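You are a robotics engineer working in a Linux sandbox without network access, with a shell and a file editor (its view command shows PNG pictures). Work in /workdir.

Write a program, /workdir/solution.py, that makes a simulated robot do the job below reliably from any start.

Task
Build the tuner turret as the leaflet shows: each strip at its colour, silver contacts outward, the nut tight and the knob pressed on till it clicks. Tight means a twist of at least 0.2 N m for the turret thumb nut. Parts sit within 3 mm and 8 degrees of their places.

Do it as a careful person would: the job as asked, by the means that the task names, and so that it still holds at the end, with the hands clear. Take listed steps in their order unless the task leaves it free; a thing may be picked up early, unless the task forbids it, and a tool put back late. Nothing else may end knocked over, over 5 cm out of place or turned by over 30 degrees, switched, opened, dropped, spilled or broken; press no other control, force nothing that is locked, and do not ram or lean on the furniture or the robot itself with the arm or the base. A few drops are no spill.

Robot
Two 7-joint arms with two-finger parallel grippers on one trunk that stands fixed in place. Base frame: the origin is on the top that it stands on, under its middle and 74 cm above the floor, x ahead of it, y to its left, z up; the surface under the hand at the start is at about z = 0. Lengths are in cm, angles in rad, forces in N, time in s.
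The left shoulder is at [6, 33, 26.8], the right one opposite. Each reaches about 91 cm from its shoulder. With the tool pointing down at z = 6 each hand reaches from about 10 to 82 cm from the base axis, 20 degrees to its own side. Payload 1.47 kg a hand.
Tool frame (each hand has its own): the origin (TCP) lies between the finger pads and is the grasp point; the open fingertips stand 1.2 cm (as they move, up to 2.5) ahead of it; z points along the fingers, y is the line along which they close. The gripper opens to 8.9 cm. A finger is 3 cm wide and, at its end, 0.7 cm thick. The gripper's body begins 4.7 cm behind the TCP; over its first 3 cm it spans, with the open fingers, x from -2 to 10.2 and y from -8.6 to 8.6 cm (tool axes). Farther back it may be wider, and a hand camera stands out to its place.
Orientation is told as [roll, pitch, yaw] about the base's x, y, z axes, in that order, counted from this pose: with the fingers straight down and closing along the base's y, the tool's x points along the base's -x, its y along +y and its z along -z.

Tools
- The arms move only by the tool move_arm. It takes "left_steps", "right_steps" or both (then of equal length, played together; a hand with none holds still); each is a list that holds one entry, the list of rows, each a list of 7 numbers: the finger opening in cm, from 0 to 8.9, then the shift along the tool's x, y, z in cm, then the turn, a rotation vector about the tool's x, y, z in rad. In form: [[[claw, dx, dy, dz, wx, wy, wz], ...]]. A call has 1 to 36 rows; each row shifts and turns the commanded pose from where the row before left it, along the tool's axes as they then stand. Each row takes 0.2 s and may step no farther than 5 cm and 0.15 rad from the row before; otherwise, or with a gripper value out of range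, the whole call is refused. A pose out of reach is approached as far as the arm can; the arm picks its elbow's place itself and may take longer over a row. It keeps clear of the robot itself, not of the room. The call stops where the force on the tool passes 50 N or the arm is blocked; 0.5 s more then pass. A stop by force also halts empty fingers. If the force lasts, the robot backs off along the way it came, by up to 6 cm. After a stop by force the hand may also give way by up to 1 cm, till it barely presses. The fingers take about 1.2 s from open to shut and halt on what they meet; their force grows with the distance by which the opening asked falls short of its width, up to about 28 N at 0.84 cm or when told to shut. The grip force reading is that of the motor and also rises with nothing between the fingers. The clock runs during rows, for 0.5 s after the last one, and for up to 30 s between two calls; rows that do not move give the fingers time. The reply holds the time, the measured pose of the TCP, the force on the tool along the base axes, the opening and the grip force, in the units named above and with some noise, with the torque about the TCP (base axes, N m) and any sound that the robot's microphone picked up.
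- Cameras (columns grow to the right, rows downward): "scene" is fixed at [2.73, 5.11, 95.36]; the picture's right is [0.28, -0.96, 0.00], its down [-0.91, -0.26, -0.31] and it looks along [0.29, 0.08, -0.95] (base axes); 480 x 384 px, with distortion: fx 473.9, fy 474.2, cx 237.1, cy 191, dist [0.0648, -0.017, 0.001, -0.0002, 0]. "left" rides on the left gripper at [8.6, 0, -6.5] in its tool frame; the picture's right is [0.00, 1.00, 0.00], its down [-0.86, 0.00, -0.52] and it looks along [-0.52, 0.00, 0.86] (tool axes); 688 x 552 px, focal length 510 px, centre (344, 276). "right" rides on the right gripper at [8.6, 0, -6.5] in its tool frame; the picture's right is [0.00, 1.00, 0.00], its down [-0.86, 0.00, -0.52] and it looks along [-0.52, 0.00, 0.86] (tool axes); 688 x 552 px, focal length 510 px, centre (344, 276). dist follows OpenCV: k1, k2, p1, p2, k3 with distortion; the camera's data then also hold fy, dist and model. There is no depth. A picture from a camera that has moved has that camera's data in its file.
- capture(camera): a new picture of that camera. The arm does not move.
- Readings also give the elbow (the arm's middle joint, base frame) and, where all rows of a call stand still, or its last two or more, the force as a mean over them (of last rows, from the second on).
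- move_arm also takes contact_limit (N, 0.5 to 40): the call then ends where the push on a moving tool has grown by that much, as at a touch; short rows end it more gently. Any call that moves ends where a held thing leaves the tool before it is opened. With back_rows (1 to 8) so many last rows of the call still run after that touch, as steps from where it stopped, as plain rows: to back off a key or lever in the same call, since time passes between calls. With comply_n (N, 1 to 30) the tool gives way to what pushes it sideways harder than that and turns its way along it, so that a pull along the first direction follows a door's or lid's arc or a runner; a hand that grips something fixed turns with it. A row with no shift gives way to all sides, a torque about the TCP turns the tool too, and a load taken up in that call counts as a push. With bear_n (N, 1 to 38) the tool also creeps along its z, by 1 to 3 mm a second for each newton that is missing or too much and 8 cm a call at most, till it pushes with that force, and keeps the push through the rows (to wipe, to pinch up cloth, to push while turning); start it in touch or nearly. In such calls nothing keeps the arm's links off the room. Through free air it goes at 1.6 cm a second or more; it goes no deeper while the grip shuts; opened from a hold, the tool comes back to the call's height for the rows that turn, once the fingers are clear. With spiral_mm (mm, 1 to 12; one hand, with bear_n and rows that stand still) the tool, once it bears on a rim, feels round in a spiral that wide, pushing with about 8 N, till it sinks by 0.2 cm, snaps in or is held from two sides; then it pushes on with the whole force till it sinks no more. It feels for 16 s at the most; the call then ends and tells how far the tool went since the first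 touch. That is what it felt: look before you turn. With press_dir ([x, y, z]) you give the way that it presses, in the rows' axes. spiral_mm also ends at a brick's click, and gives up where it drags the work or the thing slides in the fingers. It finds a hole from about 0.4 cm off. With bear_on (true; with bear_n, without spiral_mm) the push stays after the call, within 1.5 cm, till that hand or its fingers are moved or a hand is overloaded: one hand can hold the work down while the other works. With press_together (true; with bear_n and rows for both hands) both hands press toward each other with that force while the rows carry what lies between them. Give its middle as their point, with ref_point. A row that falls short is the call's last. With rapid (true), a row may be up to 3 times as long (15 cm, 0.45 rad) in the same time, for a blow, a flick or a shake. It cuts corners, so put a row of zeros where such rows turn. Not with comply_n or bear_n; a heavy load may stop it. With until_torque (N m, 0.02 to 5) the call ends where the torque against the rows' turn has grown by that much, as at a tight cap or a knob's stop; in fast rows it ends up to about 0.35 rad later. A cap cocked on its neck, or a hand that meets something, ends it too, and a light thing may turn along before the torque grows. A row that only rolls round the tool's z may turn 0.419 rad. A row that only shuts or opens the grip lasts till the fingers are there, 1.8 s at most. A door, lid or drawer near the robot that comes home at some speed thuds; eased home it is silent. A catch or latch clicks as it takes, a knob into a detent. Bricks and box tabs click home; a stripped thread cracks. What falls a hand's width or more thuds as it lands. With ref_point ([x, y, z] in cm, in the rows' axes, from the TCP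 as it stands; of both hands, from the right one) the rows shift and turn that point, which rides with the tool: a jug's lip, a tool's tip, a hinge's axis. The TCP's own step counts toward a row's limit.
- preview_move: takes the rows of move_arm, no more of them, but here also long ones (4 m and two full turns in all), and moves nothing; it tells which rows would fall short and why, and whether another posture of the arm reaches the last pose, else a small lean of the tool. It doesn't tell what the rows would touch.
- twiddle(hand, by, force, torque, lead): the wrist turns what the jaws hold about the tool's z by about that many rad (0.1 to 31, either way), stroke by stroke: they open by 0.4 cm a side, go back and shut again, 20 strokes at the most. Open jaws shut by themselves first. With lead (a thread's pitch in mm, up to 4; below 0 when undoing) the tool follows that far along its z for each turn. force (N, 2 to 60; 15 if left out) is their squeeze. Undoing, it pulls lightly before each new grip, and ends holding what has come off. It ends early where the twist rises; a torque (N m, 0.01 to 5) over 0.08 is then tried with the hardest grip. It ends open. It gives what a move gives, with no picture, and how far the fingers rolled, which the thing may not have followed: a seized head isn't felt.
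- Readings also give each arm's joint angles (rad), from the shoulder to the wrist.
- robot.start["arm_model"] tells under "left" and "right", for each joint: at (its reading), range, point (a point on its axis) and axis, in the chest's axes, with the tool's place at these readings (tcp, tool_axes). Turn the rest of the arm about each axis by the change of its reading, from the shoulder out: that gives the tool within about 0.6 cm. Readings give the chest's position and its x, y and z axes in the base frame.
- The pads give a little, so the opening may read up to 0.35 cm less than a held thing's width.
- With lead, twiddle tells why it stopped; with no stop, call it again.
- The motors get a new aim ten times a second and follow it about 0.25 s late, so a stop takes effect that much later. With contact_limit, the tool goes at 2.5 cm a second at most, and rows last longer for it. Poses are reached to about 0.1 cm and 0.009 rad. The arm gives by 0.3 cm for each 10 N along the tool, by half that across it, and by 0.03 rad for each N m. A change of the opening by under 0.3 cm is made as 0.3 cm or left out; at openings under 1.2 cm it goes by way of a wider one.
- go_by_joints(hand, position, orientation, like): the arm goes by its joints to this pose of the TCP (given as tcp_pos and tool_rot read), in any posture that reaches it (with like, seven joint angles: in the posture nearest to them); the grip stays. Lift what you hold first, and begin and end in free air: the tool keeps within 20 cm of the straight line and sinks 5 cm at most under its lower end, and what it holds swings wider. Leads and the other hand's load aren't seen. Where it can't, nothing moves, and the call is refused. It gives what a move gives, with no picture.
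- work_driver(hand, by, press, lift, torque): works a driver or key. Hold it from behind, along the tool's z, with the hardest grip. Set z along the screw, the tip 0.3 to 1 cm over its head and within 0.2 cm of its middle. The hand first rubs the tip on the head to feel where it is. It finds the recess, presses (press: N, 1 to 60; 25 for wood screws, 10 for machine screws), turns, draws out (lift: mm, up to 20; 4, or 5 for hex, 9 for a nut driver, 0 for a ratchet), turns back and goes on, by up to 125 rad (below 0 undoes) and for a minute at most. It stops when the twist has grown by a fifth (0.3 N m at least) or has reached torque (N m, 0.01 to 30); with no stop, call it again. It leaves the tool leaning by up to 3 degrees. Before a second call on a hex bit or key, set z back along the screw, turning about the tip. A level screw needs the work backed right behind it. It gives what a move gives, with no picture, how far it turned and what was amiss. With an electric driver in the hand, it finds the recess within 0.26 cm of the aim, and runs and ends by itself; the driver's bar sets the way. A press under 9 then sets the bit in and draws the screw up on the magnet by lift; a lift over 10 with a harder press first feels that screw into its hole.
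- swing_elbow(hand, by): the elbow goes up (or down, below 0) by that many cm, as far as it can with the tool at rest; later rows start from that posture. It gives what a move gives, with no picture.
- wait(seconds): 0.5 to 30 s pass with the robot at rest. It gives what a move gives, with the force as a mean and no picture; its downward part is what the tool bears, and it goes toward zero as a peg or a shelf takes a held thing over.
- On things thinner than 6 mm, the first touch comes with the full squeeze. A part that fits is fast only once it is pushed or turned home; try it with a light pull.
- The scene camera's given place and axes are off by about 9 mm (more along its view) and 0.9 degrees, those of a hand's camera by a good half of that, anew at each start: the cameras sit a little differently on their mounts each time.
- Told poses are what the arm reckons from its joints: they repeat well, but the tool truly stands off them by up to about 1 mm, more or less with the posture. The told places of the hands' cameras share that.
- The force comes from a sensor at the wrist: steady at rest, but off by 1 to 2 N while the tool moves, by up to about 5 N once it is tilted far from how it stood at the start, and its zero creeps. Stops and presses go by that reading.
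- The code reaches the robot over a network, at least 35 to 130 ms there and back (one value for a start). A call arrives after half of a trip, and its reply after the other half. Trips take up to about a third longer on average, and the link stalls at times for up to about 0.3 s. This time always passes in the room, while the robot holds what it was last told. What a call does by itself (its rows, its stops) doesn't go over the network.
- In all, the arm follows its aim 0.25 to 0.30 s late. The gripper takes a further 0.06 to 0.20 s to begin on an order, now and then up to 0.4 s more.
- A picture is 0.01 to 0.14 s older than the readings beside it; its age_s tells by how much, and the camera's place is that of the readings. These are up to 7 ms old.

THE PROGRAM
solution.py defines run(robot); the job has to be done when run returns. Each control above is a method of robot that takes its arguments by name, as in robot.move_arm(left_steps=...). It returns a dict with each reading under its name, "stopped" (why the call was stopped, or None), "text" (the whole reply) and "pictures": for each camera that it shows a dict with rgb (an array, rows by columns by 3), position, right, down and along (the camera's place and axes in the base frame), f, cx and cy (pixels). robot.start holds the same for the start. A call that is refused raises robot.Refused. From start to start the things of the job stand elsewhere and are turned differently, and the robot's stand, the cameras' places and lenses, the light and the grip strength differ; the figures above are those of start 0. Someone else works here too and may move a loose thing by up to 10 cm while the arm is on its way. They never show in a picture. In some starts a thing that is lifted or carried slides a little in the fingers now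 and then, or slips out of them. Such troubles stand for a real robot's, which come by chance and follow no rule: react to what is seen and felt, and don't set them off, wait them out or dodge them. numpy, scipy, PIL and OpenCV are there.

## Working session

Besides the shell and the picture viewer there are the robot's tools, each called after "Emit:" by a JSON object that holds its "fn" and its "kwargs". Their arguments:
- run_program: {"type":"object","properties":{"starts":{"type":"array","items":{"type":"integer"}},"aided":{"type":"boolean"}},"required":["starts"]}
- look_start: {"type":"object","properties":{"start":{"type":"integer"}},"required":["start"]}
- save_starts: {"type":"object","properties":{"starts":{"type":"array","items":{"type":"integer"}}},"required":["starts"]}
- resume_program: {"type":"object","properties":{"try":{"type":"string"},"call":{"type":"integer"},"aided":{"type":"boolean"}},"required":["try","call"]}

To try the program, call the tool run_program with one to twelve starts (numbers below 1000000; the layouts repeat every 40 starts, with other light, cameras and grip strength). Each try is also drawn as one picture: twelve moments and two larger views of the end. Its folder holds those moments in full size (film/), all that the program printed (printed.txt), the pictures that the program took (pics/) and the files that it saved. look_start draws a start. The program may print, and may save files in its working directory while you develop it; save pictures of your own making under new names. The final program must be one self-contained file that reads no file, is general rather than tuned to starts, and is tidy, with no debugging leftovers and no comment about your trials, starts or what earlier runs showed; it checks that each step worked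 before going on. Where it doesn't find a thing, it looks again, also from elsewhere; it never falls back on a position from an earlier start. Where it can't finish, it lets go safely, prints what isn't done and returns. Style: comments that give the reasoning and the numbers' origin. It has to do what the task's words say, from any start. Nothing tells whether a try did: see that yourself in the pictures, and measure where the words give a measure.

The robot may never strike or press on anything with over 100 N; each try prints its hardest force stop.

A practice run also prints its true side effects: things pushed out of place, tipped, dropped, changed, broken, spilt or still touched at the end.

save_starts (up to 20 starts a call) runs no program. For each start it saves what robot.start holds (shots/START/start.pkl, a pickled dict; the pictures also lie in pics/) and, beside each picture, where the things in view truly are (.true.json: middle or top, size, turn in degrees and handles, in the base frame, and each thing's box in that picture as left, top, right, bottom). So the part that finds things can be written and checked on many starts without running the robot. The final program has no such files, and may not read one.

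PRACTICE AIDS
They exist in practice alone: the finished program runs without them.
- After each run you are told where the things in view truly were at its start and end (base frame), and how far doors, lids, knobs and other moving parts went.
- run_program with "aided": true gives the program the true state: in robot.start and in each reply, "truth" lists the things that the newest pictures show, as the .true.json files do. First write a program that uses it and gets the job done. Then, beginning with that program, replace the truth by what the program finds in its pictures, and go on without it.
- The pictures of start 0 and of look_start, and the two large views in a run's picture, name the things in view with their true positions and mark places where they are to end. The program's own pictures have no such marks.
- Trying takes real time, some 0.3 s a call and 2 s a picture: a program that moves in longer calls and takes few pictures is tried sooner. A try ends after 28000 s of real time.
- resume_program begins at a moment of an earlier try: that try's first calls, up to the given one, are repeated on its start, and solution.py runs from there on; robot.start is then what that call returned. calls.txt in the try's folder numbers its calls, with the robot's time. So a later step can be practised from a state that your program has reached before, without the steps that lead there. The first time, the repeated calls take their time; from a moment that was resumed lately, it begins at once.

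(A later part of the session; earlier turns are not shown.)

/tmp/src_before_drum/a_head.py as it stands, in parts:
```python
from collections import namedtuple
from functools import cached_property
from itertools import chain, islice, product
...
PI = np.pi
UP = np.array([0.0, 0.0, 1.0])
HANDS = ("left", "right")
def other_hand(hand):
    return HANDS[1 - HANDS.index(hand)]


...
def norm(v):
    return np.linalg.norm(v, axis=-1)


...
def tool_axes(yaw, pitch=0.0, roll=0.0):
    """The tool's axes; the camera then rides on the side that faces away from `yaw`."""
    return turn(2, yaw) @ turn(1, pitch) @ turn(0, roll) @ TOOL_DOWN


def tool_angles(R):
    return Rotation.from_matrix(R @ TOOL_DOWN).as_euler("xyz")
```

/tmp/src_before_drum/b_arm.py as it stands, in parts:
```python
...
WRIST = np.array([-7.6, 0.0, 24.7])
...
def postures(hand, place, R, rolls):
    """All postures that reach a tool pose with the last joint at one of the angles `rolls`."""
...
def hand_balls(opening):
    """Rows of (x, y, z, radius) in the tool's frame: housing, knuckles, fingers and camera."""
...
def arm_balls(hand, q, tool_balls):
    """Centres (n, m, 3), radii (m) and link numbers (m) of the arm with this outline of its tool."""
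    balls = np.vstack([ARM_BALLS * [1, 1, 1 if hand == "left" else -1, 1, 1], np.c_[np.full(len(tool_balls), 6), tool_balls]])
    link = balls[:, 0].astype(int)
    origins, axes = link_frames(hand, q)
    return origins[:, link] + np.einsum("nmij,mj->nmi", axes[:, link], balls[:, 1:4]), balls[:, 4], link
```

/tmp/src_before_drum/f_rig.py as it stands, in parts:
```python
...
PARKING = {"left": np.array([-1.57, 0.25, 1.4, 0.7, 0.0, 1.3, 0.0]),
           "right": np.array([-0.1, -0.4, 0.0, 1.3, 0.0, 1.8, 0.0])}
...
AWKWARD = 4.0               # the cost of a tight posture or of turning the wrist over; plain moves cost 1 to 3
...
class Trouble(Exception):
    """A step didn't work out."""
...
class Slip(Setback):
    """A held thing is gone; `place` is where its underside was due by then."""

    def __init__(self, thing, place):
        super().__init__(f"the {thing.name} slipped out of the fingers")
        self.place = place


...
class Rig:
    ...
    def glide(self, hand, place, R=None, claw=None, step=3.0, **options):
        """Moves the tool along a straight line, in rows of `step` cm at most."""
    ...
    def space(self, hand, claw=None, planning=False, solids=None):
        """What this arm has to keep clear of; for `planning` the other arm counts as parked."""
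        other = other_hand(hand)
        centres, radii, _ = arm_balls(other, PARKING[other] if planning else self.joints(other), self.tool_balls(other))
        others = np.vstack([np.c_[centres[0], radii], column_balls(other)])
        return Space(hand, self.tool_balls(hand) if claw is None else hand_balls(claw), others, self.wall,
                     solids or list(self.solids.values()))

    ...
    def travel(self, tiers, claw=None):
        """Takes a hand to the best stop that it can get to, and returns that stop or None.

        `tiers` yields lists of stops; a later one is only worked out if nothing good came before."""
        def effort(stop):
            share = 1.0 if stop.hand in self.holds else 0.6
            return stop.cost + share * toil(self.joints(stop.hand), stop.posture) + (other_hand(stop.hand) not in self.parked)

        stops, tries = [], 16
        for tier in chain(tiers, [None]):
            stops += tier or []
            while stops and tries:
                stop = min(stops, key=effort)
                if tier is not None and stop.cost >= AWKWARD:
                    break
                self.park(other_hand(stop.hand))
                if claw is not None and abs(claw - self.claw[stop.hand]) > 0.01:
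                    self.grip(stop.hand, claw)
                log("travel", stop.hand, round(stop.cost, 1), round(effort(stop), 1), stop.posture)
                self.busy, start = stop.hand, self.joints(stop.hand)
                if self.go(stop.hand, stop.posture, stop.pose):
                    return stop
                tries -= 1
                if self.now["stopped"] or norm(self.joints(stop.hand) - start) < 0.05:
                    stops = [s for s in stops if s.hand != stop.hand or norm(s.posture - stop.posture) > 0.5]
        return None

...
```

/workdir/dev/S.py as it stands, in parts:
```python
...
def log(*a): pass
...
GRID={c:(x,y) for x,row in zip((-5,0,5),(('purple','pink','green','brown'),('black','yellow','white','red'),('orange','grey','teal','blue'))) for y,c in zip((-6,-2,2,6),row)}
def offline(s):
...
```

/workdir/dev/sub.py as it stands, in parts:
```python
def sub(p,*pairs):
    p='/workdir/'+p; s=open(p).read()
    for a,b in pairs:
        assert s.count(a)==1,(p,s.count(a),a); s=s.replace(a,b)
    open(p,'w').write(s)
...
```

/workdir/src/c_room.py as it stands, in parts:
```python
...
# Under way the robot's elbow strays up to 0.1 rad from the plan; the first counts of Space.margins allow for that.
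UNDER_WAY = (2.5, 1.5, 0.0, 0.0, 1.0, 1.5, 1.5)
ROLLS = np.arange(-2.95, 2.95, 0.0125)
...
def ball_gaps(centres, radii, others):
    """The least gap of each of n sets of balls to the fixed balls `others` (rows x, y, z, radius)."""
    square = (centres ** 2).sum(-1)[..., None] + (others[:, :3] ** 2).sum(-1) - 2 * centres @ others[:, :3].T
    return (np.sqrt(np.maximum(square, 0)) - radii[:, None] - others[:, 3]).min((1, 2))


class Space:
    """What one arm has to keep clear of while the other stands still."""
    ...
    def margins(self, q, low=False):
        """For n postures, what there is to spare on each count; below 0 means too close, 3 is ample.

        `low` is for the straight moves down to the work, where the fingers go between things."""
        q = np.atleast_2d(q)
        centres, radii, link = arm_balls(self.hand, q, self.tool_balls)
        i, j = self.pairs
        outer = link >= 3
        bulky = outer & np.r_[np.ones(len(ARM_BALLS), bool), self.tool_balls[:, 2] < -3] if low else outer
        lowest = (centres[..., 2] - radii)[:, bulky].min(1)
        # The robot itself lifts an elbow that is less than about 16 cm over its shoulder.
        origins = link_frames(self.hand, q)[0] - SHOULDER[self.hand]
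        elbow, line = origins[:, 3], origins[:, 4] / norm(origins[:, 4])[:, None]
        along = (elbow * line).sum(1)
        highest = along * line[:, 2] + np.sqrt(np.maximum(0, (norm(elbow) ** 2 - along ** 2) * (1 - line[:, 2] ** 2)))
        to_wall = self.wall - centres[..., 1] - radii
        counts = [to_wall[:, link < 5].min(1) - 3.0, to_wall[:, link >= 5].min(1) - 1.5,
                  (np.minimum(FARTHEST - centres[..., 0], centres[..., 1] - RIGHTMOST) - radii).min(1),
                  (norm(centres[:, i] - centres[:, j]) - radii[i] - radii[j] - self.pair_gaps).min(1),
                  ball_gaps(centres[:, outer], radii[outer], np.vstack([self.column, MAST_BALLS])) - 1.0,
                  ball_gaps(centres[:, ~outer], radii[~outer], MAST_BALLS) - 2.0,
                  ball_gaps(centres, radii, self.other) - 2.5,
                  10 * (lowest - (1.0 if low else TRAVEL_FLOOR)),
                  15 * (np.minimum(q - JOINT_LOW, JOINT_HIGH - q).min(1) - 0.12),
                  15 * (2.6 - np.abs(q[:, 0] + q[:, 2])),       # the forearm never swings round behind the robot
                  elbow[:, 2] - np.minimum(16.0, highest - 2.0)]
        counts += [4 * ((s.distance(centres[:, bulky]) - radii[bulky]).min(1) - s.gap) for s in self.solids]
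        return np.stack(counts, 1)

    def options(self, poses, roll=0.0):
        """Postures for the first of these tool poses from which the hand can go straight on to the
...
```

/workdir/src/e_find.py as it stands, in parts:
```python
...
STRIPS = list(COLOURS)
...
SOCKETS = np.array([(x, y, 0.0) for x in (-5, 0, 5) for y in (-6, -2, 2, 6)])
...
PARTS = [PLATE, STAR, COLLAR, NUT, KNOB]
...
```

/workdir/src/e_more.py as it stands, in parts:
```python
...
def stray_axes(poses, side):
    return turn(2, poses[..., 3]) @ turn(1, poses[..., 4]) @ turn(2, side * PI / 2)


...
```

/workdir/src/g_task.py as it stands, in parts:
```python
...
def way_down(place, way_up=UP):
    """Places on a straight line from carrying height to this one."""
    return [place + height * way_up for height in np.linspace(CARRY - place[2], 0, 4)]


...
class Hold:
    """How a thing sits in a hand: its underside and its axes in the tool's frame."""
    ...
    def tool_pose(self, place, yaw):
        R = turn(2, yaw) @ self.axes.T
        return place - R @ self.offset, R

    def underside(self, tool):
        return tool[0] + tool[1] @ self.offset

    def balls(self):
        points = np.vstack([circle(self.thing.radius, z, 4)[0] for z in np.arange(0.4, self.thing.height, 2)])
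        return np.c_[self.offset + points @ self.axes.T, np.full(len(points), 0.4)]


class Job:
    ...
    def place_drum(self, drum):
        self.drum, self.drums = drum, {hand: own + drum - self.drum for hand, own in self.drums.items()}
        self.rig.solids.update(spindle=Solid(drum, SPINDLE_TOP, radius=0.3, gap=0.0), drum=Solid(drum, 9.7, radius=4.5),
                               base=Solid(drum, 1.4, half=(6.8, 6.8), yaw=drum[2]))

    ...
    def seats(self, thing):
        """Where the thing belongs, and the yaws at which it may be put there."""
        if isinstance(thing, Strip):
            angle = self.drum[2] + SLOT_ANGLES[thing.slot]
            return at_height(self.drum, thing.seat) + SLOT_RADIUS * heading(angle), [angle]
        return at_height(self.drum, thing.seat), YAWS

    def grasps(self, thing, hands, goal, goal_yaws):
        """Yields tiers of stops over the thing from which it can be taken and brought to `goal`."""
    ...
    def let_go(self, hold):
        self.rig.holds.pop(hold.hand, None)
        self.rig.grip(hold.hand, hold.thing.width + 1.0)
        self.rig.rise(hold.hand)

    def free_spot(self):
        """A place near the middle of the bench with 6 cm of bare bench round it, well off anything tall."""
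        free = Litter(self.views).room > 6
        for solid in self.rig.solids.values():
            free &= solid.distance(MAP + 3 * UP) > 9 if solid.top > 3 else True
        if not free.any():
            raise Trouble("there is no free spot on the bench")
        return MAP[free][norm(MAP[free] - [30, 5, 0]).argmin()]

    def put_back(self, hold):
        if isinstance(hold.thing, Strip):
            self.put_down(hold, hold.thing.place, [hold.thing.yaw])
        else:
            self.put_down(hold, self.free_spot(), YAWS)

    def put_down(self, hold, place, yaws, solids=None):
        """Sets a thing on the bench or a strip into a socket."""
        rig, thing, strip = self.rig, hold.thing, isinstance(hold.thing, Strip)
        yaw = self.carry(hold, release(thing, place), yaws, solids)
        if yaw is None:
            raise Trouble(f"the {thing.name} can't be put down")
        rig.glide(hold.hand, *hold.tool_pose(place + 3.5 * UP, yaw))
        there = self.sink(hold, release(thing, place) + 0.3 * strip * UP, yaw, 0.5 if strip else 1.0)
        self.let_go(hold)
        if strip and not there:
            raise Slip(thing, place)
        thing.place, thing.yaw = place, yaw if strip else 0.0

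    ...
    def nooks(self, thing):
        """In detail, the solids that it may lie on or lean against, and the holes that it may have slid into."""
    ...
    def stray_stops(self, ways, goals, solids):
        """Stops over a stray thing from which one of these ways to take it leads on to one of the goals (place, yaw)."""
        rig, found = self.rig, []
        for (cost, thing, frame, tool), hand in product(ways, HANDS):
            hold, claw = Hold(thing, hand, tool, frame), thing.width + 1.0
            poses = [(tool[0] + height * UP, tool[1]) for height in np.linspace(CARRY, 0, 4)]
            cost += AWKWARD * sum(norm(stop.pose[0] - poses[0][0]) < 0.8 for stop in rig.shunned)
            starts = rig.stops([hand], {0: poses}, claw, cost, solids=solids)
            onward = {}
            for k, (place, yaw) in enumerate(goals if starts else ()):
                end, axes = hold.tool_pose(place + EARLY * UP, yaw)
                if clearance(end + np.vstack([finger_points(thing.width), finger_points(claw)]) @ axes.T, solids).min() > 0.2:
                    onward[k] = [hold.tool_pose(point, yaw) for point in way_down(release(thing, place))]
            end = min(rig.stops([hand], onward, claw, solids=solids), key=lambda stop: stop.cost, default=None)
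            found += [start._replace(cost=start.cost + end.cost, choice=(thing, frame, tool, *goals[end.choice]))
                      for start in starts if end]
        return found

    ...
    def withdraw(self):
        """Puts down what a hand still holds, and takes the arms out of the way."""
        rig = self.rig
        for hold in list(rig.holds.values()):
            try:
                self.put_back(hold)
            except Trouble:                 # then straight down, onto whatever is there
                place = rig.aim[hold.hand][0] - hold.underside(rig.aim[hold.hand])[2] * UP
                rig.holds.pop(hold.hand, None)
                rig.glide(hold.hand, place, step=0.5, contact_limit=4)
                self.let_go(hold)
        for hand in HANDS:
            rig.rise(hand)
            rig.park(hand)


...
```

```bash
cd /workdir; cat > /tmp/a.py <<'EOF'
exec(open('/workdir/dev/S.py').read())
import re
def arr(s): return np.array([float(x) for x in s.split()])
def gaps(hand,q):
    other=other_hand(hand); qo=PARKING[other]
    c,r,link=arm_balls(hand,q,hand_balls(4.4)); co,ro,lo=arm_balls(other,qo,hand_balls(4))
    c,co=c[0],co[0]
    d=norm(c[:,None]-co[None])-r[:,None]-ro[None]
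    sp=Space(hand,hand_balls(4.4),np.c_[co,ro],100,[]).margins(q)[0]
    return d.min(),sp
ref=[];ok=[]
for f in sorted(_g.glob('runs/03[1-9]_*/log.txt')+_g.glob('runs/04*/log.txt')):
    lines=open(f).read().split('\n'); last=None
    for i,l in enumerate(lines):
        m=re.match(r'refused (\w+) \[(.*?)\] \[(.*?)\] (.*)',l)
        if m:
            a,b=arr(m[2]),arr(m[3])
            if np.abs(a-b).max()<0.3: ref.append((f[5:-8],m[1],b,m[4][:30]))
        m=re.match(r'travel (\w+) \S+ \S+ \[(.*?)\]',l)
        if m: last=(f[5:-8],m[1],arr(m[2]))
        if l.startswith('picture') and last and lines[i-1].startswith('leg') or (l.startswith('take') and last): ok.append(last); last=None
print(len(ref),len(ok))
from collections import defaultdict
D=defaultdict(list)
for f,h,q,why in ref:
    g,sp=gaps(h,q); D[f,h].append((g,sp[3],sp[4],sp[5],q,why))
for k,v in D.items():
    print(k,len(v),'other',np.round([min(x[0] for x in v),max(x[0] for x in v)],1),'self',np.round(min(x[1] for x in v),1),'col',np.round(min(x[2] for x in v),1),v[0][4],v[0][5][:18])
G=np.array([gaps(h,q)[0] for f,h,q in ok]); H=np.array([h for f,h,q in ok])
for h in HANDS: print(h,np.histogram(G[H==h],[0,2.5,3,3.5,4,4.5,5,6,8,100])[0])
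EOF
python /tmp/a.py | cut -c1-200
```

```text
110 7509
('037_start6', 'left') 1 other [39.4 39.4] self 0.8 col 7.7 [-1.51 -1.04  0.48  2.77 -2.67 -1.26  2.64] it found no way th
('039_start114', 'right') 31 other [36.7 43. ] self 1.7 col 11.2 [ 0.08 -0.76  0.36  2.72  2.72 -1.1  -0.97] it found no way th
('039_start119', 'left') 2 other [27.5 27.5] self 0.1 col 1.6 [-2.56  0.14  0.44  2.68 -2.4  -1.37 -1.3 ] it found no way th
('040_start109', 'right') 76 other [3.2 4.5] self 4.4 col 6.5 [ 1.03  0.06  0.56  2.02 -0.05  1.06  1.07] it found no way th
left [   0    0    3    2    4    4   20   53 4404]
right [   0    2   14   40   33   24  135  187 2584]
```

```bash
cd /workdir; cat >> /tmp/a.py <<'EOF'
print('----')
seen=set()
for (f,h,q),g in zip(ok,G):
    if g<4.6:
        other=other_hand(h); c,r,link=arm_balls(h,q,hand_balls(4.4)); co,ro,lo=arm_balls(other,PARKING[other],hand_balls(4))
        d=norm(c[0][:,None]-co[0][None])-r[:,None]-ro[None]; i,j=np.unravel_index(d.argmin(),d.shape)
        key=(h,link[i],lo[j],round(g*2))
        if key not in seen: seen.add(key); print(f,h,round(g,1),link[i],lo[j],q,c[0][i],co[0][j])
EOF
python /tmp/a.py | sed -n '/----/,$p' | cut -c1-200
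```

```text
----
031_start54 right 4.1 5 2 [ 1.31  0.32 -0.06  1.53  0.02  1.29  1.38] [23.37 21.13 51.01] [11.18 24.89 54.97]
031_start57 right 4.4 4 2 [ 1.06  0.64  0.32  1.07 -0.02  1.45  1.6 ] [23.47 20.44 51.21] [11.18 24.89 54.97]
031_start83 right 3.8 4 2 [ 1.05  0.77  0.45  0.88 -0.31  1.54 -1.77] [23.31 22.41 51.04] [11.18 24.89 54.97]
031_start85 right 4.4 5 2 [ 0.89  0.49  0.51  1.34 -0.24  1.37 -1.7 ] [24.1  22.3  51.11] [11.18 24.89 54.97]
031_start87 right 3.4 5 2 [ 1.15  0.35  0.15  1.49 -0.06  1.3   1.26] [22.98 22.02 51.08] [11.18 24.89 54.97]
032_start41 right 3.7 4 2 [ 1.1   0.85  0.42  0.73 -0.17  1.7   1.06] [23.46 23.47 51.23] [11.18 24.89 54.97]
032_start43 right 4.4 6 0 [ 0.89  0.55  0.54  1.33 -0.28  1.34 -1.47] [15.46 27.57 30.89] [ 6.  33.  26.8]
036_start48 left 3.3 6 0 [-0.58 -0.01 -0.85  2.1  -0.01  1.05 -0.37] [  8.44 -14.95  25.34] [  6.75 -25.54  26.8 ]
036_start48 left 4.5 6 0 [-1.57 -0.05  0.14  2.13 -0.14  1.17 -0.85] [  7.58 -13.68  25.43] [  6.75 -25.54  26.8 ]
036_start48 left 4.5 6 1 [-2.38 -0.44  0.89  2.29 -0.06  1.06  0.81] [  2.88 -13.46  34.79] [  2.49 -25.11  36.93]
036_start58 right 3.6 6 0 [ 0.88  0.67  0.66  1.18 -0.39  1.41 -1.62] [14.56 28.13 31.23] [ 6.  33.  26.8]
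037_start1 left 3.8 6 0 [-0.67 -0.16 -0.94  2.2  -0.15  1.04 -1.  ] [ 10.4  -14.87  27.75] [  6.75 -25.54  26.8 ]
038_start102 right 3.0 4 2 [ 1.02  0.77  0.54  0.9  -0.21  1.61  1.24] [22.51 22.39 51.36] [11.18 24.89 54.97]
039_start114 right 3.6 6 1 [ 0.78  0.79  0.94  1.12 -0.61  1.5  -1.72] [13.93 26.95 31.36] [ 6.   30.03 38.43]
039_start114 left 4.1 4 1 [-1.76  0.57  0.5   1.53 -0.18  0.5   0.35] [ 14.15 -19.63  40.52] [  2.49 -25.11  36.93]
039_start117 right 3.8 6 0 [ 1.06  0.86  0.51  0.89 -0.38  1.47 -1.16] [16.3  36.45 28.24] [ 6.  33.  26.8]
039_start118 right 3.1 5 2 [ 0.87  0.51  0.59  1.48 -0.29  1.24  2.54] [20.84 24.84 46.14] [ 9.89 25.93 51.8 ]
```

```bash
cd /workdir; cat > /tmp/feas.py <<'EOF'
exec(open('/workdir/dev/S.py').read())
def clutter(*a): return 0
import sys,time
for s in map(int,sys.argv[1:]):
    job=offline(s); out=[]
    for th in job.strips[::1]+PARTS:
        if th.place is None: out.append('?'); continue
        best=None
        for k,tier in enumerate(job.grasps(th,job.drums,*job.seats(th))):
            for st in tier:
                if best is None or st.cost<best[0]: best=(st.cost,k,st.hand[0])
            if best and best[0]<AWKWARD: break
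        out.append('-' if best is None else (f'{best[2]}{best[1] or ""}'+('!' if best[0]>=AWKWARD else '')))
    print(s,job.drum[:2],list(job.drums),' '.join(out),flush=True)
EOF
(python /tmp/feas.py $(seq 0 2 39) > /tmp/f0a.txt &  python /tmp/feas.py $(seq 1 2 39) > /tmp/f0b.txt; wait); sort -n /tmp/f0a.txt /tmp/f0b.txt > /tmp/f0.txt; cat /tmp/f0.txt
```

```text
0 [27.  8.] ['left', 'right'] l l l l l l l l r l l l r r r l ?
1 [22.  3.] ['left', 'right'] l l1 l l l l l r l l l r l r ? r l
2 [27. 28.] ['left', 'right'] l l l l l l l l l l l l r l l ? l
3 [22.  3.] ['left', 'right'] l l l l r l l r l l l r r r r2 r ?
4 [27. 28.] ['left', 'right'] l l l l l l l l l l l l r l r l l
5 [27.  8.] ['left', 'right'] l l l l l l l l l l l l l r l l ?
6 [27. 28.] ['left', 'right'] l l l l l l l l l l l l r l l l ?
7 [27.  8.] ['left', 'right'] l l1 l l l l l1 l l l l l l r l r1 l
8 [27.  8.] ['left', 'right'] l l1 l l l l l l l l l l r r r r ?
9 [27. 18.] ['left', 'right'] l l l l l l l l l l l l l r r l ?
10 [22.  3.] ['left', 'right'] r r1 l l l l l r r l l l r r r l1 ?
11 [27.  8.] ['left', 'right'] l l l l l l l l l l l l r r l r ?
12 [27.  8.] ['left', 'right'] l l l l l l l l l l l l r l r1 l ?
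13 [27. 28.] ['left', 'right'] l l l l l l l l l l l l l r ? ? r
14 [27.  8.] ['left', 'right'] l l l l l l l l r l l l l r r r1 ?
15 [27.  8.] ['left', 'right'] l l l l l l l r l l l l r r l l ?
16 [22.  3.] ['left', 'right'] l l l l l l l r l l l l l2 r r l ?
17 [22.  3.] ['left', 'right'] r r1 l l l l l r r l l l r r r l1 ?
18 [27.  8.] ['left', 'right'] l l l l l l l l l l l l r r r l ?
19 [27.  8.] ['left', 'right'] l l1 l l l l l1 l r l l l1 r r ? ? l
20 [22.  3.] ['left', 'right'] r r1 r l l l l r l l l l r r l1 l ?
21 [22.  3.] ['left', 'right'] l r1 r l r l l r l l l l r r l r ?
22 [22.  3.] ['left', 'right'] l r1 l l r l l r l l l l r r r r1! ?
23 [27.  8.] ['left', 'right'] l l1 l l l l l l r l l l r r l l2 ?
24 [22.  8.] ['left', 'right'] l l l l l l l l l l l l r l r r ?
25 [27. 13.] ['left', 'right'] l l1 l l l l l1 l l l l l r l l r ?
26 [27.  8.] ['left', 'right'] l l l l l l l r l l l l r l l r ?
27 [22.  8.] ['left', 'right'] l l l l l1 l l1 l l l l l1 r l r r l
28 [27.  8.] ['left', 'right'] l l l l l l l l l l l l r r r r ?
29 [22. 13.] ['left', 'right'] l l l l l l l l l l l l r l l r ?
30 [27.  8.] ['left', 'right'] l l l l l l l l l l l l r r l l ?
31 [27.  8.] ['left', 'right'] l l3! l l l l l1 l l l l l r l r r1 r
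32 [27.  8.] ['left', 'right'] l l l l l l l r l l l l r l3 ? l r1
33 [22. 33.] ['left', 'right'] l1 l1 l l l l l l l l l l1 l l ? l l
34 [27.  8.] ['left', 'right'] l l l l l l l l l l l l r r r r ?
35 [27. 28.] ['left', 'right'] l l l l l1 l l l l l l l l l ? l l
36 [27.  8.] ['left', 'right'] l l l l l l l l l l l l l r r l ?
37 [22. 33.] ['left', 'right'] l1 l1 l l l1 l l l l l l l1 l l ? l l
38 [22. 23.] ['left', 'right'] l l l l l l l l l l l l l l r ? ?
39 [22.  8.] ['left', 'right'] l r2 l l l l l1 l l l l l r ? ? ? r
```

```bash
cd /workdir; sed -n '/===== pink/,$p' runs/040_start110/log.txt | cut -c1-240 | grep -v "^leg\|^picture\|stray tries" | head -90
```

```text
===== pink strip
  move_arm left t=501.1 p=[27.2, 4.48, 20.59] F=[0.0, -0.4, 0.2] o=2.99  
travel left -0.1 0.3 [-1.63  0.43  1.87  2.02  2.71 -1.28  0.9 ]
take pink strip left (np.float64(5.7783239337998396), 0.0) [36.75 29.23  0.5 ]
  move_arm left t=505.7 p=[36.7, 29.2, 18.27] F=[0.2, -0.8, 0.5] o=2.99  
head [ 0.1   0.01 -0.  ] 0.67 0.82
TRUTH pink channel strip lying err [-0.15  0.06  0.  ] tilt 0 dyaw 0.9
  move_arm left t=509.0 p=[36.88, 29.22, 11.23] F=[0.0, -0.5, 0.3] o=2.99  
  move_arm left t=510.7 p=[36.9, 29.2, 8.74] F=[0.4, -0.6, 0.5] o=2.99 {'contact_limit': 6} 
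  move_arm left t=512.1 p=[36.9, 29.2, 8.75] F=[0.3, -0.7, 0.5] o=1.2  
  move_arm left t=513.2 p=[36.85, 29.23, 10.81] F=[-0.1, -0.4, 0.1] o=1.2  
SLID pink strip 513.2 move_arm [ 0.24 -0.05  0.06] dtilt 0 [36.6, 29.3, 5.9] open 1.2
  move_arm left t=515.2 p=[36.88, 29.21, 26.38] F=[0.4, -0.5, 0.2] o=1.2  
travel left 0.0 0.9 [-2.24  0.53  1.71  1.92  2.6  -1.33 -1.41]
LOST in go_by_joints 519.1 stopped (left hand): the held thing left the tool; the commanded pose is now the measured one ['heard: thud']
SETBACK the pink strip slipped out of the fingers [31.57 12.12 18.19]
  move_arm left t=520.4 p=[31.57, 12.1, 26.44] F=[0.2, -0.6, 0.5] o=2.21  
  move_arm left t=522.5 p=[31.57, 12.09, 26.43] F=[0.0, -0.7, 0.6] o=8.89  
travel left 0.0 0.5 [-2.09  0.62  2.57  2.21  2.51 -1.34 -1.96]
block score 0.7083873748779297
block moved by [0.11 0.27 0.  ]
travel left 0.2 0.8 [-2.11  0.23  1.51  1.77  2.76 -1.36 -1.56]
travel left 0.0 0.3 [-1.73  0.37  1.33  1.62  2.69 -1.33 -2.44]
travel left 0.3 1.2 [-1.91  0.5   1.83  1.83  2.78 -1.39  2.09]
SEEK pink strip 18 [31.57, 12.12, 2.0] 3
travel left 0.0 0.7 [-2.11  0.67  1.53  1.82  2.62 -1.33 -1.5 ]
travel left 0.0 0.8 [-1.54  0.34  1.54  2.01  2.64 -1.26  2.3 ]
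travel left 0.0 0.7 [-2.25  0.78  2.36  2.49  2.44 -1.3   1.53]
SEEK pink strip 3 [31.22, 11.84, 4.8] 3
travel left 0.5 1.5 [-1.31  0.21  1.33  1.75  2.81 -1.43 -0.96]
travel left 0.2 0.6 [-0.83  0.32  0.91  1.52  2.76 -1.37 -1.97]
travel left 0.3 1.1 [-0.86  0.46  1.31  1.54  2.78 -1.37  2.55]
SEEK pink strip 18 [42.57, 31.18, 2.0] 3
travel left 0.1 1.1 [-2.    0.45  1.51  1.78  2.71 -1.35 -1.45]
travel left 0.0 0.7 [-1.68  0.41  1.62  1.87  2.69 -1.34  2.16]
travel left 0.0 0.5 [-2.28  0.51  2.16  2.14  2.69 -1.31  1.11]
SEEK pink strip 3 [33.37, 12.48, 8.68] 3
STRAY pink strip score 1.67 side 2 hole False [31.18 11.87  4.8   0.83  0.  ] err [ 0.18 -0.03  0.  ] tilt 0 0
  move_arm left t=669.7 p=[29.59, 19.02, 27.63] F=[-0.1, -0.7, 0.5] o=1.69  
travel left 0.0 0.3 [-2.1   0.56  1.8   1.93  2.69 -1.31  2.14]
stray left stand 1.2 0.0 [31.44 12.15  9.26] [ 0.    0.12 -2.31] [28.5  24.65  0.5 ] 2.64
  move_arm left t=673.9 p=[31.51, 12.15, 17.23] F=[-0.1, -0.7, 0.3] o=2.16  
  move_arm left t=677.8 p=[31.5, 12.11, 9.18] F=[0.1, -0.8, 0.2] o=2.16 {'contact_limit': 6} 
  move_arm left t=679.3 p=[31.5, 12.11, 9.19] F=[0.2, -0.8, 0.3] o=1.25  
  move_arm left t=680.4 p=[31.43, 12.15, 11.2] F=[0.0, -0.5, 0.1] o=1.25  
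  move_arm left t=682.0 p=[31.47, 12.19, 25.94] F=[0.2, -0.6, 0.3] o=1.25  
travel left 0.0 1.4 [-2.07  0.78  2.34  2.38  2.5  -1.34 -2.07]
LOST in go_by_joints 684.3 stopped (left hand): the held thing left the tool; the commanded pose is now the measured one ['heard: thud']
SETBACK stray the pink strip slipped out of the fingers [32.22 14.86 17.84]
  move_arm left t=685.5 p=[31.44, 15.46, 25.65] F=[0.0, -0.7, 0.4] o=2.21  
  move_arm left t=687.7 p=[31.43, 15.46, 25.65] F=[0.0, -0.7, 0.4] o=8.89  
travel left 0.1 0.4 [-1.9   0.8   2.31  2.09  2.74 -1.34  2.63]
block score 0.7159908294677735
block moved by [-0.02  0.2   0.  ]
travel left 0.3 1.2 [-2.26  0.21  1.72  1.83  2.78 -1.36 -1.5 ]
travel left 0.0 0.4 [-1.77  0.35  1.44  1.67  2.69 -1.32 -2.36]
travel left 0.2 1.1 [-1.87  0.51  1.88  1.86  2.77 -1.38  2.19]
SEEK pink strip 18 [32.22, 14.86, 2.0] 3
travel left 0.0 0.6 [-1.71  0.66  1.7   2.11  2.34 -1.33 -0.71]
travel left 0.0 0.4 [-1.64  0.78  1.77  2.07  2.29 -1.22 -2.7 ]
travel left 0.0 0.6 [-1.73  0.62  1.7   2.13  2.51 -1.34  0.28]
SEEK pink strip 3 [36.12, 18.82, 0.6] 3
STRAY pink strip score 2.19 side 3 hole False [36.18 18.89  0.6   6.46  1.57] err [ 0.28 -0.01  0.  ] tilt 90 90
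  move_arm right t=767.5 p=[38.7, -36.26, 64.09] F=[0.3, 0.2, -0.7] o=1.69  
travel right 2.3 3.3 [0.89 0.75 0.09 1.01 0.12 1.58 0.78]
stray right stand 1.2 2.3 [38.85 19.36  2.94] [ 0.   -0.26 -2.97] [29.49 37.81  0.5 ] 5.78
  move_arm right t=776.8 p=[38.85, 19.36, 11.01] F=[0.0, 0.6, -0.8] o=2.21  
  move_arm right t=780.6 p=[38.91, 19.38, 3.02] F=[0.1, 0.6, -0.6] o=2.21 {'contact_limit': 6} 
  move_arm right t=782.1 p=[38.9, 19.38, 3.03] F=[0.1, 0.3, -0.5] o=1.2  
  move_arm right t=783.1 p=[38.87, 19.38, 5.04] F=[0.2, 0.7, -0.8] o=1.2  
SLID pink strip 783.1 move_arm [-0.26 -0.05  0.18] dtilt 0 [35.9, 18.9, 2.6] open 1.2
  move_arm right t=785.0 p=[38.89, 19.37, 21.45] F=[0.0, 0.3, -1.4] o=1.2  
  move_arm right t=793.5 p=[39.01, 19.39, 3.04] F=[0.2, 0.6, -0.2] o=1.2 {'contact_limit': 4} ["stopped in row 36 (right hand): the force on the tool changed by as much as was asked; the commanded pose now lies on the row's line, as far alo
  move_arm right t=794.5 p=[39.01, 19.38, 3.03] F=[0.1, 0.4, -0.7] o=2.21  
  move_arm right t=795.6 p=[39.01, 19.41, 4.98] F=[-0.4, 0.3, -1.2] o=2.21  
  move_arm right t=797.4 p=[38.91, 19.34, 20.5] F=[0.2, 0.2, -1.2] o=2.21  
```

```bash
cd /workdir; grep -n "leaflets\|^block\|calibration" runs/040_start110/log.txt | cut -c1-220 | head -12; cat > /tmp/a.py <<'EOF'
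exec(open('/workdir/dev/S.py').read())
job=offline(110); rig=job.rig; strip=job.strips[10]; job.done=job.strips[:10]
job.sockets=np.array([[k for k,s in enumerate(SOCKETS) if tuple(s[:2])==GRID[c]][0] for c in STRIPS]); job.place_drum(job.drum)
for p in PARTS:
    if p.place is None: p.place=np.array([10,-30.,0])
solids,holes=job.nooks(strip)
pose=np.array([36.18,18.89,0.6,6.46,PI/2]); R=stray_axes(pose,3)
tool=np.array([38.85,19.36,2.94]),tool_axes(-2.97,-0.26)
hold=Hold(strip,'right',tool,(pose[:3]-3.4*R[:,2],R))
print(hold.offset,hold.axes,hold.balls()[::4])
way=[hold.tool_pose(p,5.78) for p in way_down(np.array([29.49,37.81,1.7]))]
print(way[0][0],way[-1][0],tool_angles(way[0][1]))
for claw in (2.2,1.2,None):
    if claw is None: rig.holds['right']=hold; rig.now=dict(rig.now,right_opening=1.2)
    sp=rig.space('right',claw,True,solids)
    q,s=sp.options(way); print(claw,len(q),s)
    if len(q): print(q[s.argmax()],sp.margins(q[s.argmax()])[0][:12])
for d in np.arange(-0.02,0.021,0.005):
    hold=Hold(strip,'right',(tool[0],tool_axes(-2.97+d,-0.26)),(pose[:3]-3.4*R[:,2],R))
    way=[hold.tool_pose(p,5.78) for p in way_down(np.array([29.49,37.81,1.7]))]
    print(round(d,3),sp.options(way)[1],[len(postures('right',*w,ROLLS)) for w in way])
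EOF
python /tmp/a.py
```

```text
28:leaflets [(array([67.1 , 33.67,  0.  ]), array([15.  , 40.25]), np.float64(-0.1))]
57:coarse calibration 10 [26.94  7.99  3.14  0.94 -0.06 -0.79 -0.   -0.    0.01]
58:calibration [26.954, 7.957, 3.133, 0.938, -0.026, -0.793, -0.003, -0.002, 0.007] 0.7365439093484419
90:coarse calibration 10 [26.99  8.04  3.13  0.43  0.21  0.23 -0.   -0.    0.01]
91:calibration [27.033, 8.001, 3.138, 0.566, 0.075, 0.122, -0.008, 0.005, 0.007] 0.8045058139534884
92:block score 0.7765605926513672
107:block score 0.7274873352050781
108:block score 0.662457275390625
109:block [31.4  29.9   2.64] [array([1.  , 0.15]), array([-1.  ,  0.58])] [ 7  8  5  2 11  0  9  6  3  4  1 10]
474:block score 0.7083873748779297
475:block moved by [0.11 0.27 0.  ]
566:block score 0.7159908294677735
[-5.3   0.02  3.83] [[ 0.01  0.26  0.97]
 [ 1.    0.   -0.01]
 [-0.    0.97 -0.26]] [[-4.91  0.62  3.73  0.4 ]
 [-2.98  0.61  3.21  0.4 ]
 [-1.05  0.6   2.7   0.4 ]
 [ 0.88  0.59  2.19  0.4 ]]
[28.37 35.76 24.11] [28.37 35.76  7.81] [-0.02  1.31 -2.09]
2.2 88 [ -8.18  -8.55  -7.42  -7.8  -26.12 -26.12 -26.12 -14.24 -14.16 -13.1  -10.38 -13.26 -11.61 -15.56 -14.47 -15.31  -1.09  -1.09  -0.43  -0.76 -10.69 -11.44 -11.68  -2.05  -2.17 -11.79  -1.93  -7.12
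  -3.17  -3.8   -4.24  -6.11  -0.25  -2.01  -0.99  -2.2    1.     0.81   0.01  -3.08  -2.37  -3.45   1.38   1.09  -0.82  -0.68  -0.64  -0.96   1.07   0.51   1.38  -0.96  -0.05  -0.05  -5.07  -2.45
  -2.98  -2.17  -1.59  -0.05  -0.05  -0.05  -9.66  -5.86  -7.42  -7.8   -8.55 -14.16 -14.03 -12.46 -13.1  -16.3  -14.24 -15.56  -1.93  -1.09  -0.43  -0.76  -2.05  -2.17 -10.78 -11.61 -13.26 -16.71
 -14.47 -10.69 -11.68 -10.22]
[ 1.11  0.46  0.19  1.75 -2.59  0.44  2.61] [ 28.81  12.85  29.3    4.85  18.08  16.93   4.57  35.67   4.82  19.5    7.94 114.72]
1.2 88 [ -8.18  -8.55  -7.42  -7.8  -26.12 -26.12 -26.12 -14.24 -14.16 -13.1  -10.38 -13.26 -11.61 -15.56 -14.47 -15.31  -1.09  -1.09  -0.43  -0.76 -10.69 -11.44 -11.68  -2.05  -2.17 -11.79  -1.93  -7.12
  -3.17  -3.8   -4.24  -6.11  -0.25  -2.01  -0.99  -2.2   -0.12  -0.12  -0.12  -3.08  -2.37  -3.45  -0.12  -0.12  -0.82  -0.68  -0.64  -0.96  -0.12  -0.12  -0.12  -0.96  -0.12  -0.12  -5.07  -2.45
  -2.98  -2.17  -1.59  -0.12  -0.12  -0.12  -9.66  -5.86  -7.42  -7.8   -8.55 -14.16 -14.03 -12.46 -13.1  -16.3  -14.24 -15.56  -1.93  -1.09  -0.43  -0.76  -2.05  -2.17 -10.78 -11.61 -13.26 -16.71
 -14.47 -10.69 -11.68 -10.22]
[ 1.38  0.46 -0.12  1.73 -2.63  0.38  2.78] [ 28.15  13.09  29.74   5.    15.55  15.82   3.39  35.67   2.38  20.08   7.91 120.85]
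None 88 [ -8.18  -8.55  -7.42  -7.8  -26.12 -26.12 -26.12 -14.24 -14.16 -13.1  -10.38 -13.26 -11.61 -15.56 -14.47 -15.31  -1.09  -1.09  -0.43  -0.76 -10.69 -11.44 -11.68  -2.05  -2.17 -11.79  -1.93  -7.12
  -3.17  -3.8   -4.24  -6.11  -0.25  -2.01  -0.99  -2.2   -0.12  -0.12  -0.12  -3.08  -2.37  -3.45  -0.12  -0.12  -0.82  -0.68  -0.64  -0.96  -0.12  -0.12  -0.12  -0.96  -0.12  -0.12  -5.07  -2.45
  -2.98  -2.17  -1.59  -0.12  -0.12  -0.12  -9.66  -5.86  -7.42  -7.8   -8.55 -14.16 -14.03 -12.46 -13.1  -16.3  -14.24 -15.56  -1.93  -1.09  -0.43  -0.76  -2.05  -2.17 -10.78 -11.61 -13.26 -16.71
 -14.47 -10.69 -11.68 -10.22]
[ 1.38  0.46 -0.12  1.73 -2.63  0.38  2.78] [ 28.15  12.96  29.74   5.    15.55  15.82   3.39   5.     2.38  20.08   7.91 120.85]
-0.02 [ -8.87  -9.61  -6.95  -7.34 -23.87 -23.87 -23.87 -14.68 -15.67 -14.44 -13.75 -11.41 -13.13 -13.13 -11.91 -13.94 -15.93 -15.14 -15.67  -1.06  -0.83  -0.24  -0.61 -11.11 -11.72 -11.33 -12.13  -2.01
 -12.32  -1.89  -1.89  -7.82  -7.56  -3.13  -4.18  -4.4   -6.04  -0.24  -1.98  -1.29  -2.16  -0.2   -0.2   -0.2   -3.05  -2.7   -3.42  -0.2   -0.2   -0.94  -0.53  -1.09  -0.2   -0.2   -0.95  -0.2
  -0.2   -5.76  -2.56  -2.84  -1.97  -0.2   -0.2  -10.34 -13.13  -6.56  -6.95  -7.34  -9.61 -14.66 -14.44 -13.45 -17.13 -14.68 -15.67  -1.89  -1.89  -0.83  -0.24  -0.61  -2.01 -11.38 -11.91 -13.94
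 -17.18 -15.14 -10.35 -11.11 -12.13 -11.33] [1448, 1340, 1202, 1060]
-0.015 [ -8.51  -9.62  -6.97  -7.36 -23.76 -23.76 -23.76 -14.57 -15.65 -14.37 -13.44 -11.07 -13.13 -13.36 -11.84 -13.77 -15.9  -14.98 -15.65  -1.13  -0.9   -0.25  -0.68 -10.95 -11.73 -11.17 -11.99  -1.96
 -12.19  -1.84  -6.18  -7.45  -3.04  -4.09  -4.31  -5.94  -0.18  -1.9   -1.22  -2.26  -0.18  -0.18  -0.18  -2.97  -2.62  -3.52  -0.18  -0.18  -1.02  -0.88  -0.47  -0.18  -0.18  -0.18  -0.89  -0.18
  -0.18  -5.39  -2.25  -2.81  -1.95  -0.18  -0.18  -0.18  -9.99  -6.58  -6.97  -7.36  -9.62 -14.5  -14.37 -13.13 -16.88 -14.57 -15.65  -1.96  -0.9   -0.25  -0.68  -1.96 -11.12 -11.84 -13.77 -17.13
 -14.98 -10.19 -10.95 -11.99 -11.17] [1450, 1342, 1207, 1065]
-0.01 [ -8.52  -9.27  -7.38  -7.38 -23.65 -23.65 -23.83 -14.47 -14.31 -13.43 -10.72 -13.12 -13.19 -11.77 -13.6  -15.62 -14.81 -15.62  -1.19  -0.96  -0.31  -0.74 -11.01 -11.58 -11.95  -2.03  -2.03 -12.08
  -1.91  -7.86  -7.34  -3.15  -3.99  -4.21  -6.08  -0.25  -2.    -1.14  -2.18  -0.16  -0.16  -0.16  -0.16  -3.07  -2.53  -3.44  -0.16  -0.16  -0.81  -0.53  -0.95  -0.16  -0.16  -0.16  -0.95  -0.16
  -0.16  -5.42  -2.22  -2.78  -1.93  -0.16  -0.16  -0.16 -10.    -6.21  -7.38  -7.38  -9.27 -14.31 -12.79 -13.12 -16.61 -14.47 -15.62  -1.91  -0.96  -0.31  -0.74  -2.03  -2.03 -11.07 -11.77 -13.6
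 -16.99 -14.81 -10.29 -11.01 -11.95] [1452, 1343, 1205, 1066]
-0.005 [ -8.16  -8.91  -7.4   -7.78 -23.55 -23.55 -23.72 -14.33 -14.23 -13.11 -10.73 -13.43 -11.69 -13.43 -15.59 -14.64 -15.33 -15.59  -1.14  -1.03  -0.37  -0.8  -10.85 -11.58 -11.82  -2.1   -2.1  -11.94
  -1.86  -6.22  -7.23  -3.06  -3.89  -4.33  -5.97  -0.18  -1.91  -1.07  -2.28  -0.14  -0.14  -0.14  -0.14  -2.98  -2.45  -3.35  -0.14  -0.14  -0.89  -0.75  -0.58  -1.03  -0.14  -0.14  -0.14  -0.9
  -0.14  -0.14  -5.04  -2.48  -2.75  -2.2   -1.61  -0.14  -0.14  -9.65  -6.23  -7.4   -7.78  -8.91 -14.23 -12.46 -13.11 -16.57 -14.33 -15.59  -1.86  -1.03  -0.37  -0.8   -2.1   -2.1  -10.95 -11.69
 -13.43 -16.89 -14.64 -10.85 -11.82 -10.12] [1452, 1343, 1205, 1066]
0.0 [ -8.18  -8.55  -7.42  -7.8  -26.12 -26.12 -26.12 -14.24 -14.16 -13.1  -10.38 -13.26 -11.61 -15.56 -14.47 -15.31  -1.09  -1.09  -0.43  -0.76 -10.69 -11.44 -11.68  -2.05  -2.17 -11.79  -1.93  -7.12
  -3.17  -3.8   -4.24  -6.11  -0.25  -2.01  -0.99  -2.2   -0.12  -0.12  -0.12  -3.08  -2.37  -3.45  -0.12  -0.12  -0.82  -0.68  -0.64  -0.96  -0.12  -0.12  -0.12  -0.96  -0.12  -0.12  -5.07  -2.45
  -2.98  -2.17  -1.59  -0.12  -0.12  -0.12  -9.66  -5.86  -7.42  -7.8   -8.55 -14.16 -14.03 -12.46 -13.1  -16.3  -14.24 -15.56  -1.93  -1.09  -0.43  -0.76  -2.05  -2.17 -10.78 -11.61 -13.26 -16.71
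 -14.47 -10.69 -11.68 -10.22] [1452, 1343, 1206, 1066]
0.005 [ -8.19  -8.57  -7.44  -7.82 -26.02 -26.02 -26.02 -14.08 -12.78 -13.08 -10.03 -13.09 -11.53 -15.28 -15.53 -14.31 -15.02  -1.16  -1.05  -0.49  -0.82 -10.53 -11.43 -11.54  -2.    -2.25 -11.62  -1.88
  -6.25  -7.8   -7.01  -3.08  -3.92  -3.7   -4.36  -6.01  -0.19  -1.93  -0.92  -2.3   -0.1   -0.1   -3.    -2.3   -3.36  -0.1   -0.1   -0.1   -0.89  -0.76  -0.69  -1.04  -0.1   -0.1   -0.1   -0.92
  -0.1   -0.1   -4.69  -2.42  -2.94  -1.86  -1.27  -0.1   -0.1   -0.1   -9.31  -5.49  -7.44  -7.82  -8.57 -13.96 -12.12 -13.08 -16.26 -14.08 -15.53  -2.    -1.05  -0.49  -0.82  -2.    -2.25 -11.02
 -11.53 -13.09 -16.49 -14.31 -10.53 -11.54 -10.05] [1454, 1344, 1209, 1068]
0.01 [ -8.21  -8.58  -7.46  -7.83 -25.92 -25.92 -25.92 -14.   -13.9  -12.77 -13.06  -9.68 -12.92 -11.45 -13.33 -15.25 -15.5  -14.14 -14.74  -1.11  -0.55  -0.88 -10.37 -11.28 -11.5   -2.07  -2.32 -11.53
  -1.95  -6.9   -2.99  -3.82  -3.61  -4.26  -6.15  -0.26  -2.03  -0.85  -2.21  -0.07  -0.07  -0.07  -3.09  -2.22  -3.47  -0.07  -0.07  -0.07  -0.97  -0.69  -0.74  -0.07  -0.07  -0.07  -0.98  -0.07
  -0.07  -4.72  -2.65  -2.9   -1.83  -0.94  -0.07  -0.07  -0.07  -8.95  -5.51  -7.46  -7.83  -8.58 -13.75 -11.79 -13.06 -15.99 -14.   -15.5  -13.9   -1.95  -1.11  -0.55  -0.88  -2.07  -2.32 -10.85
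 -11.45 -12.92 -16.43 -14.14 -10.37 -11.5  -10.14] [1452, 1344, 1207, 1071]
0.015 [ -7.85  -8.23  -7.47 -25.82 -25.82 -25.82 -13.91 -13.69 -12.45 -13.04  -9.69 -12.75 -13.16 -14.97 -15.47 -13.97 -14.71  -1.18  -1.18  -0.62  -0.95 -10.21 -11.14 -11.44  -2.02  -2.39 -11.36  -1.89
  -7.84  -6.8   -3.1   -3.73  -3.52  -4.39  -6.04  -0.2   -1.95  -0.62  -2.32  -0.05  -0.06  -3.01  -2.14  -3.38  -0.05  -0.05  -0.05  -0.9   -0.63  -0.8   -1.05  -0.05  -0.05  -0.05  -0.94  -0.05
  -0.05  -4.34  -2.61  -2.86  -1.52  -0.92  -0.05  -0.05  -0.05  -8.97  -5.14  -7.47  -7.85  -8.23 -13.51 -11.79 -13.04 -15.96 -13.91 -15.47 -13.69  -1.89  -1.18  -0.62  -0.95  -2.02  -2.39 -11.1
 -11.36 -12.75 -16.19 -13.97 -11.44  -9.98 -10.21] [1453, 1343, 1209, 1070]
0.02 [ -7.49  -7.87  -8.24 -25.72 -25.72 -25.72 -13.82 -13.62 -12.12 -13.01 -25.72  -9.34 -12.58 -13.4  -14.94 -15.44 -13.81 -14.69  -1.25  -1.13  -0.68  -1.02 -10.05 -10.05 -10.99 -11.31  -2.09  -2.46
 -11.18 -11.27  -1.84  -6.69  -3.01  -3.64  -3.42  -4.29  -6.19  -0.27  -2.04  -0.55  -2.23  -0.03  -0.03  -3.11  -2.06  -3.29  -0.03  -0.03  -0.03  -0.98  -0.7   -0.85  -1.12  -0.03  -0.03  -1.
  -0.9   -0.05  -0.03  -3.97  -2.57  -2.82  -1.2   -0.6   -0.05  -0.05  -0.05  -0.05  -8.98  -4.77  -7.49  -7.87  -8.24 -13.46 -11.45 -13.01 -15.69 -13.82 -15.44 -13.62  -1.84  -1.25  -0.68  -1.02
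  -2.09  -2.46 -10.92 -11.27 -12.58 -15.92 -13.81 -11.31 -10.05 -10.05] [1453, 1346, 1210, 1068]
```

```bash
cd /workdir; cat > /tmp/e.py <<'EOF'
exec(open('/workdir/dev/sub.py').read())
sub('src/c_room.py',
 ('''                  ball_gaps(centres, radii, self.other) - 2.5,
''','''                  0.5 * (ball_gaps(centres, radii, self.other) - 3.0),      # the robot refuses gaps of up to 4.4 cm
'''),
 ('UNDER_WAY = (2.5, 1.5, 0.0, 0.0, 1.0, 1.5, 1.5)','UNDER_WAY = (2.5, 1.5, 0.0, 0.0, 1.0, 1.5, 0.8)'))
sub('src/f_rig.py',
 ('''    """A held thing is gone; `place` is where its underside was due by then."""

    def __init__(self, thing, place):
        super().__init__(f"the {thing.name} slipped out of the fingers")
''','''    """A held thing is gone; `place` is where its underside was due by then."""

    def __init__(self, thing, place, how="slipped out of the fingers"):
        super().__init__(f"the {thing.name} {how}")
'''),
 ('''        stops, tries = [], 16
''','''        def wrist(stop):
            return stop.pose[0] + stop.pose[1] @ [0, 0, -WRIST[2]]

        stops, tries = [], 20
'''),
 ('''                tries -= 1
''','''                # What bars one posture is likely to bar all that have the wrist in about the same place.
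                tries -= 1
                stops = [s._replace(cost=s.cost + 1.0 * (s.hand == stop.hand and norm(wrist(s) - wrist(stop)) < 3)) for s in stops]
'''))
sub('src/g_task.py',
 ('''        if yaw is None:
            raise Trouble(f"the {thing.name} can't be put down")
''','''        if yaw is None:
            raise Slip(thing, self.unload(hold), "couldn't be carried to its place")
'''),
 ('''            raise Slip(thing, place)
''','''            raise Slip(thing, place, "didn't go into a socket")
'''),
 ('''    def free_spot(self):''','''    def unload(self, hold):
        """Where there is no way on, sets the thing straight down onto whatever is there, and returns that place."""
        rig, tool = self.rig, self.rig.aim[hold.hand]
        rig.glide(hold.hand, tool[0] - hold.underside(tool)[2] * UP, step=0.5, contact_limit=4)
        place = hold.underside(rig.pose(hold.hand))
        self.let_go(hold)
        return place

    def free_spot(self):'''),
 ('''end = min(rig.stops([hand], onward, claw, solids=solids)''','''end = min(rig.stops([hand], onward, thing.width, solids=solids)'''),
 ('''        for hold in list(rig.holds.values()):
            try:
                self.put_back(hold)
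            except Trouble:                 # then straight down, onto whatever is there
                place = rig.aim[hold.hand][0] - hold.underside(rig.aim[hold.hand])[2] * UP
                rig.holds.pop(hold.hand, None)
                rig.glide(hold.hand, place, step=0.5, contact_limit=4)
                self.let_go(hold)
''','''        for way, hold in product((self.put_back, self.unload), list(rig.holds.values())):
            if hold.hand in rig.holds:
                with suppress(Trouble):
                    way(hold)
'''))
sub('src/a_head.py',('from functools','from contextlib import suppress\nfrom functools'))
EOF
python /tmp/e.py; (python /tmp/feas.py $(seq 0 2 39) > /tmp/f0a.txt &  python /tmp/feas.py $(seq 1 2 39) > /tmp/f0b.txt; wait); sort -n /tmp/f0a.txt /tmp/f0b.txt > /tmp/f1.txt; grep -c . /tmp/f1.txt; grep -n '!\| - \| -$' /tmp/f1.txt; diff /tmp/f0.txt /tmp/f1.txt | grep -c '^>'; diff /tmp/f0.txt /tmp/f1.txt | grep '^[<>]' | sed 's/\[.*\]//' | head -40
```

```text
40
23:22 [22.  3.] ['left', 'right'] l r2 l l l l l r l l l l r r r r1! ?
32:31 [27.  8.] ['left', 'right'] l l3! l l l l l1 l l l l l r l r r1 r
24
< 0  l l l l l l l l r l l l r r r l ?
< 1  l l1 l l l l l r l l l r l r ? r l
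< 2  l l l l l l l l l l l l r l l ? l
< 3  l l l l r l l r l l l r r r r2 r ?
< 4  l l l l l l l l l l l l r l r l l
> 0  l l l l l l l l l l l l r r r l ?
> 1  l l1 l l l l l r l l l l r r ? r l
> 2  l l l l l l l l l l l l l l l ? l
> 3  l l l l r l l r l l l l r r r2 r ?
> 4  l l l l l l l l l l l l r l l l l
< 10  r r1 l l l l l r r l l l r r r l1 ?
> 10  r l1 l l l l l l r l l l r r r l1 ?
< 12  l l l l l l l l l l l l r l r1 l ?
< 13  l l l l l l l l l l l l l r ? ? r
< 14  l l l l l l l l r l l l l r r r1 ?
< 15  l l l l l l l r l l l l r r l l ?
> 12  l l l l l l l l l l l l r l l1 l ?
> 13  l l l l l l l l l l l l l l ? ? r
> 14  l l l l l l l l l l l l l r r r1 ?
> 15  l l l l l l l l l l l l r r l l ?
< 17  r r1 l l l l l r r l l l r r r l1 ?
> 17  l r1 l l l l l l r l l l r r r r1 ?
< 19  l l1 l l l l l1 l r l l l1 r r ? ? l
< 20  r r1 r l l l l r l l l l r r l1 l ?
< 21  l r1 r l r l l r l l l l r r l r ?
< 22  l r1 l l r l l r l l l l r r r r1! ?
< 23  l l1 l l l l l l r l l l r r l l2 ?
> 19  l l1 l l l l l1 l l l l l1 r r ? ? l
> 20  r l2 l l l l l l l l l l r r l1 l ?
> 21  l r1 l l l l l l l l l l r r l r ?
> 22  l r2 l l l l l r l l l l r r r r1! ?
> 23  l l1 l l l l l l l l l l r r l l2 ?
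< 25  l l1 l l l l l1 l l l l l r l l r ?
< 26  l l l l l l l r l l l l r l l r ?
< 27  l l l l l1 l l1 l l l l l1 r l r r l
> 25  l l1 l l l l l1 l l l l l r l l l ?
> 26  l l l l l l l l l l l l r l l r ?
> 27  l l l l l1 l l1 l l l l l1 r l r r r
< 29  l l l l l l l l l l l l r l l r ?
> 29  l l l l l l l l l l l l r l l l1 ?
```

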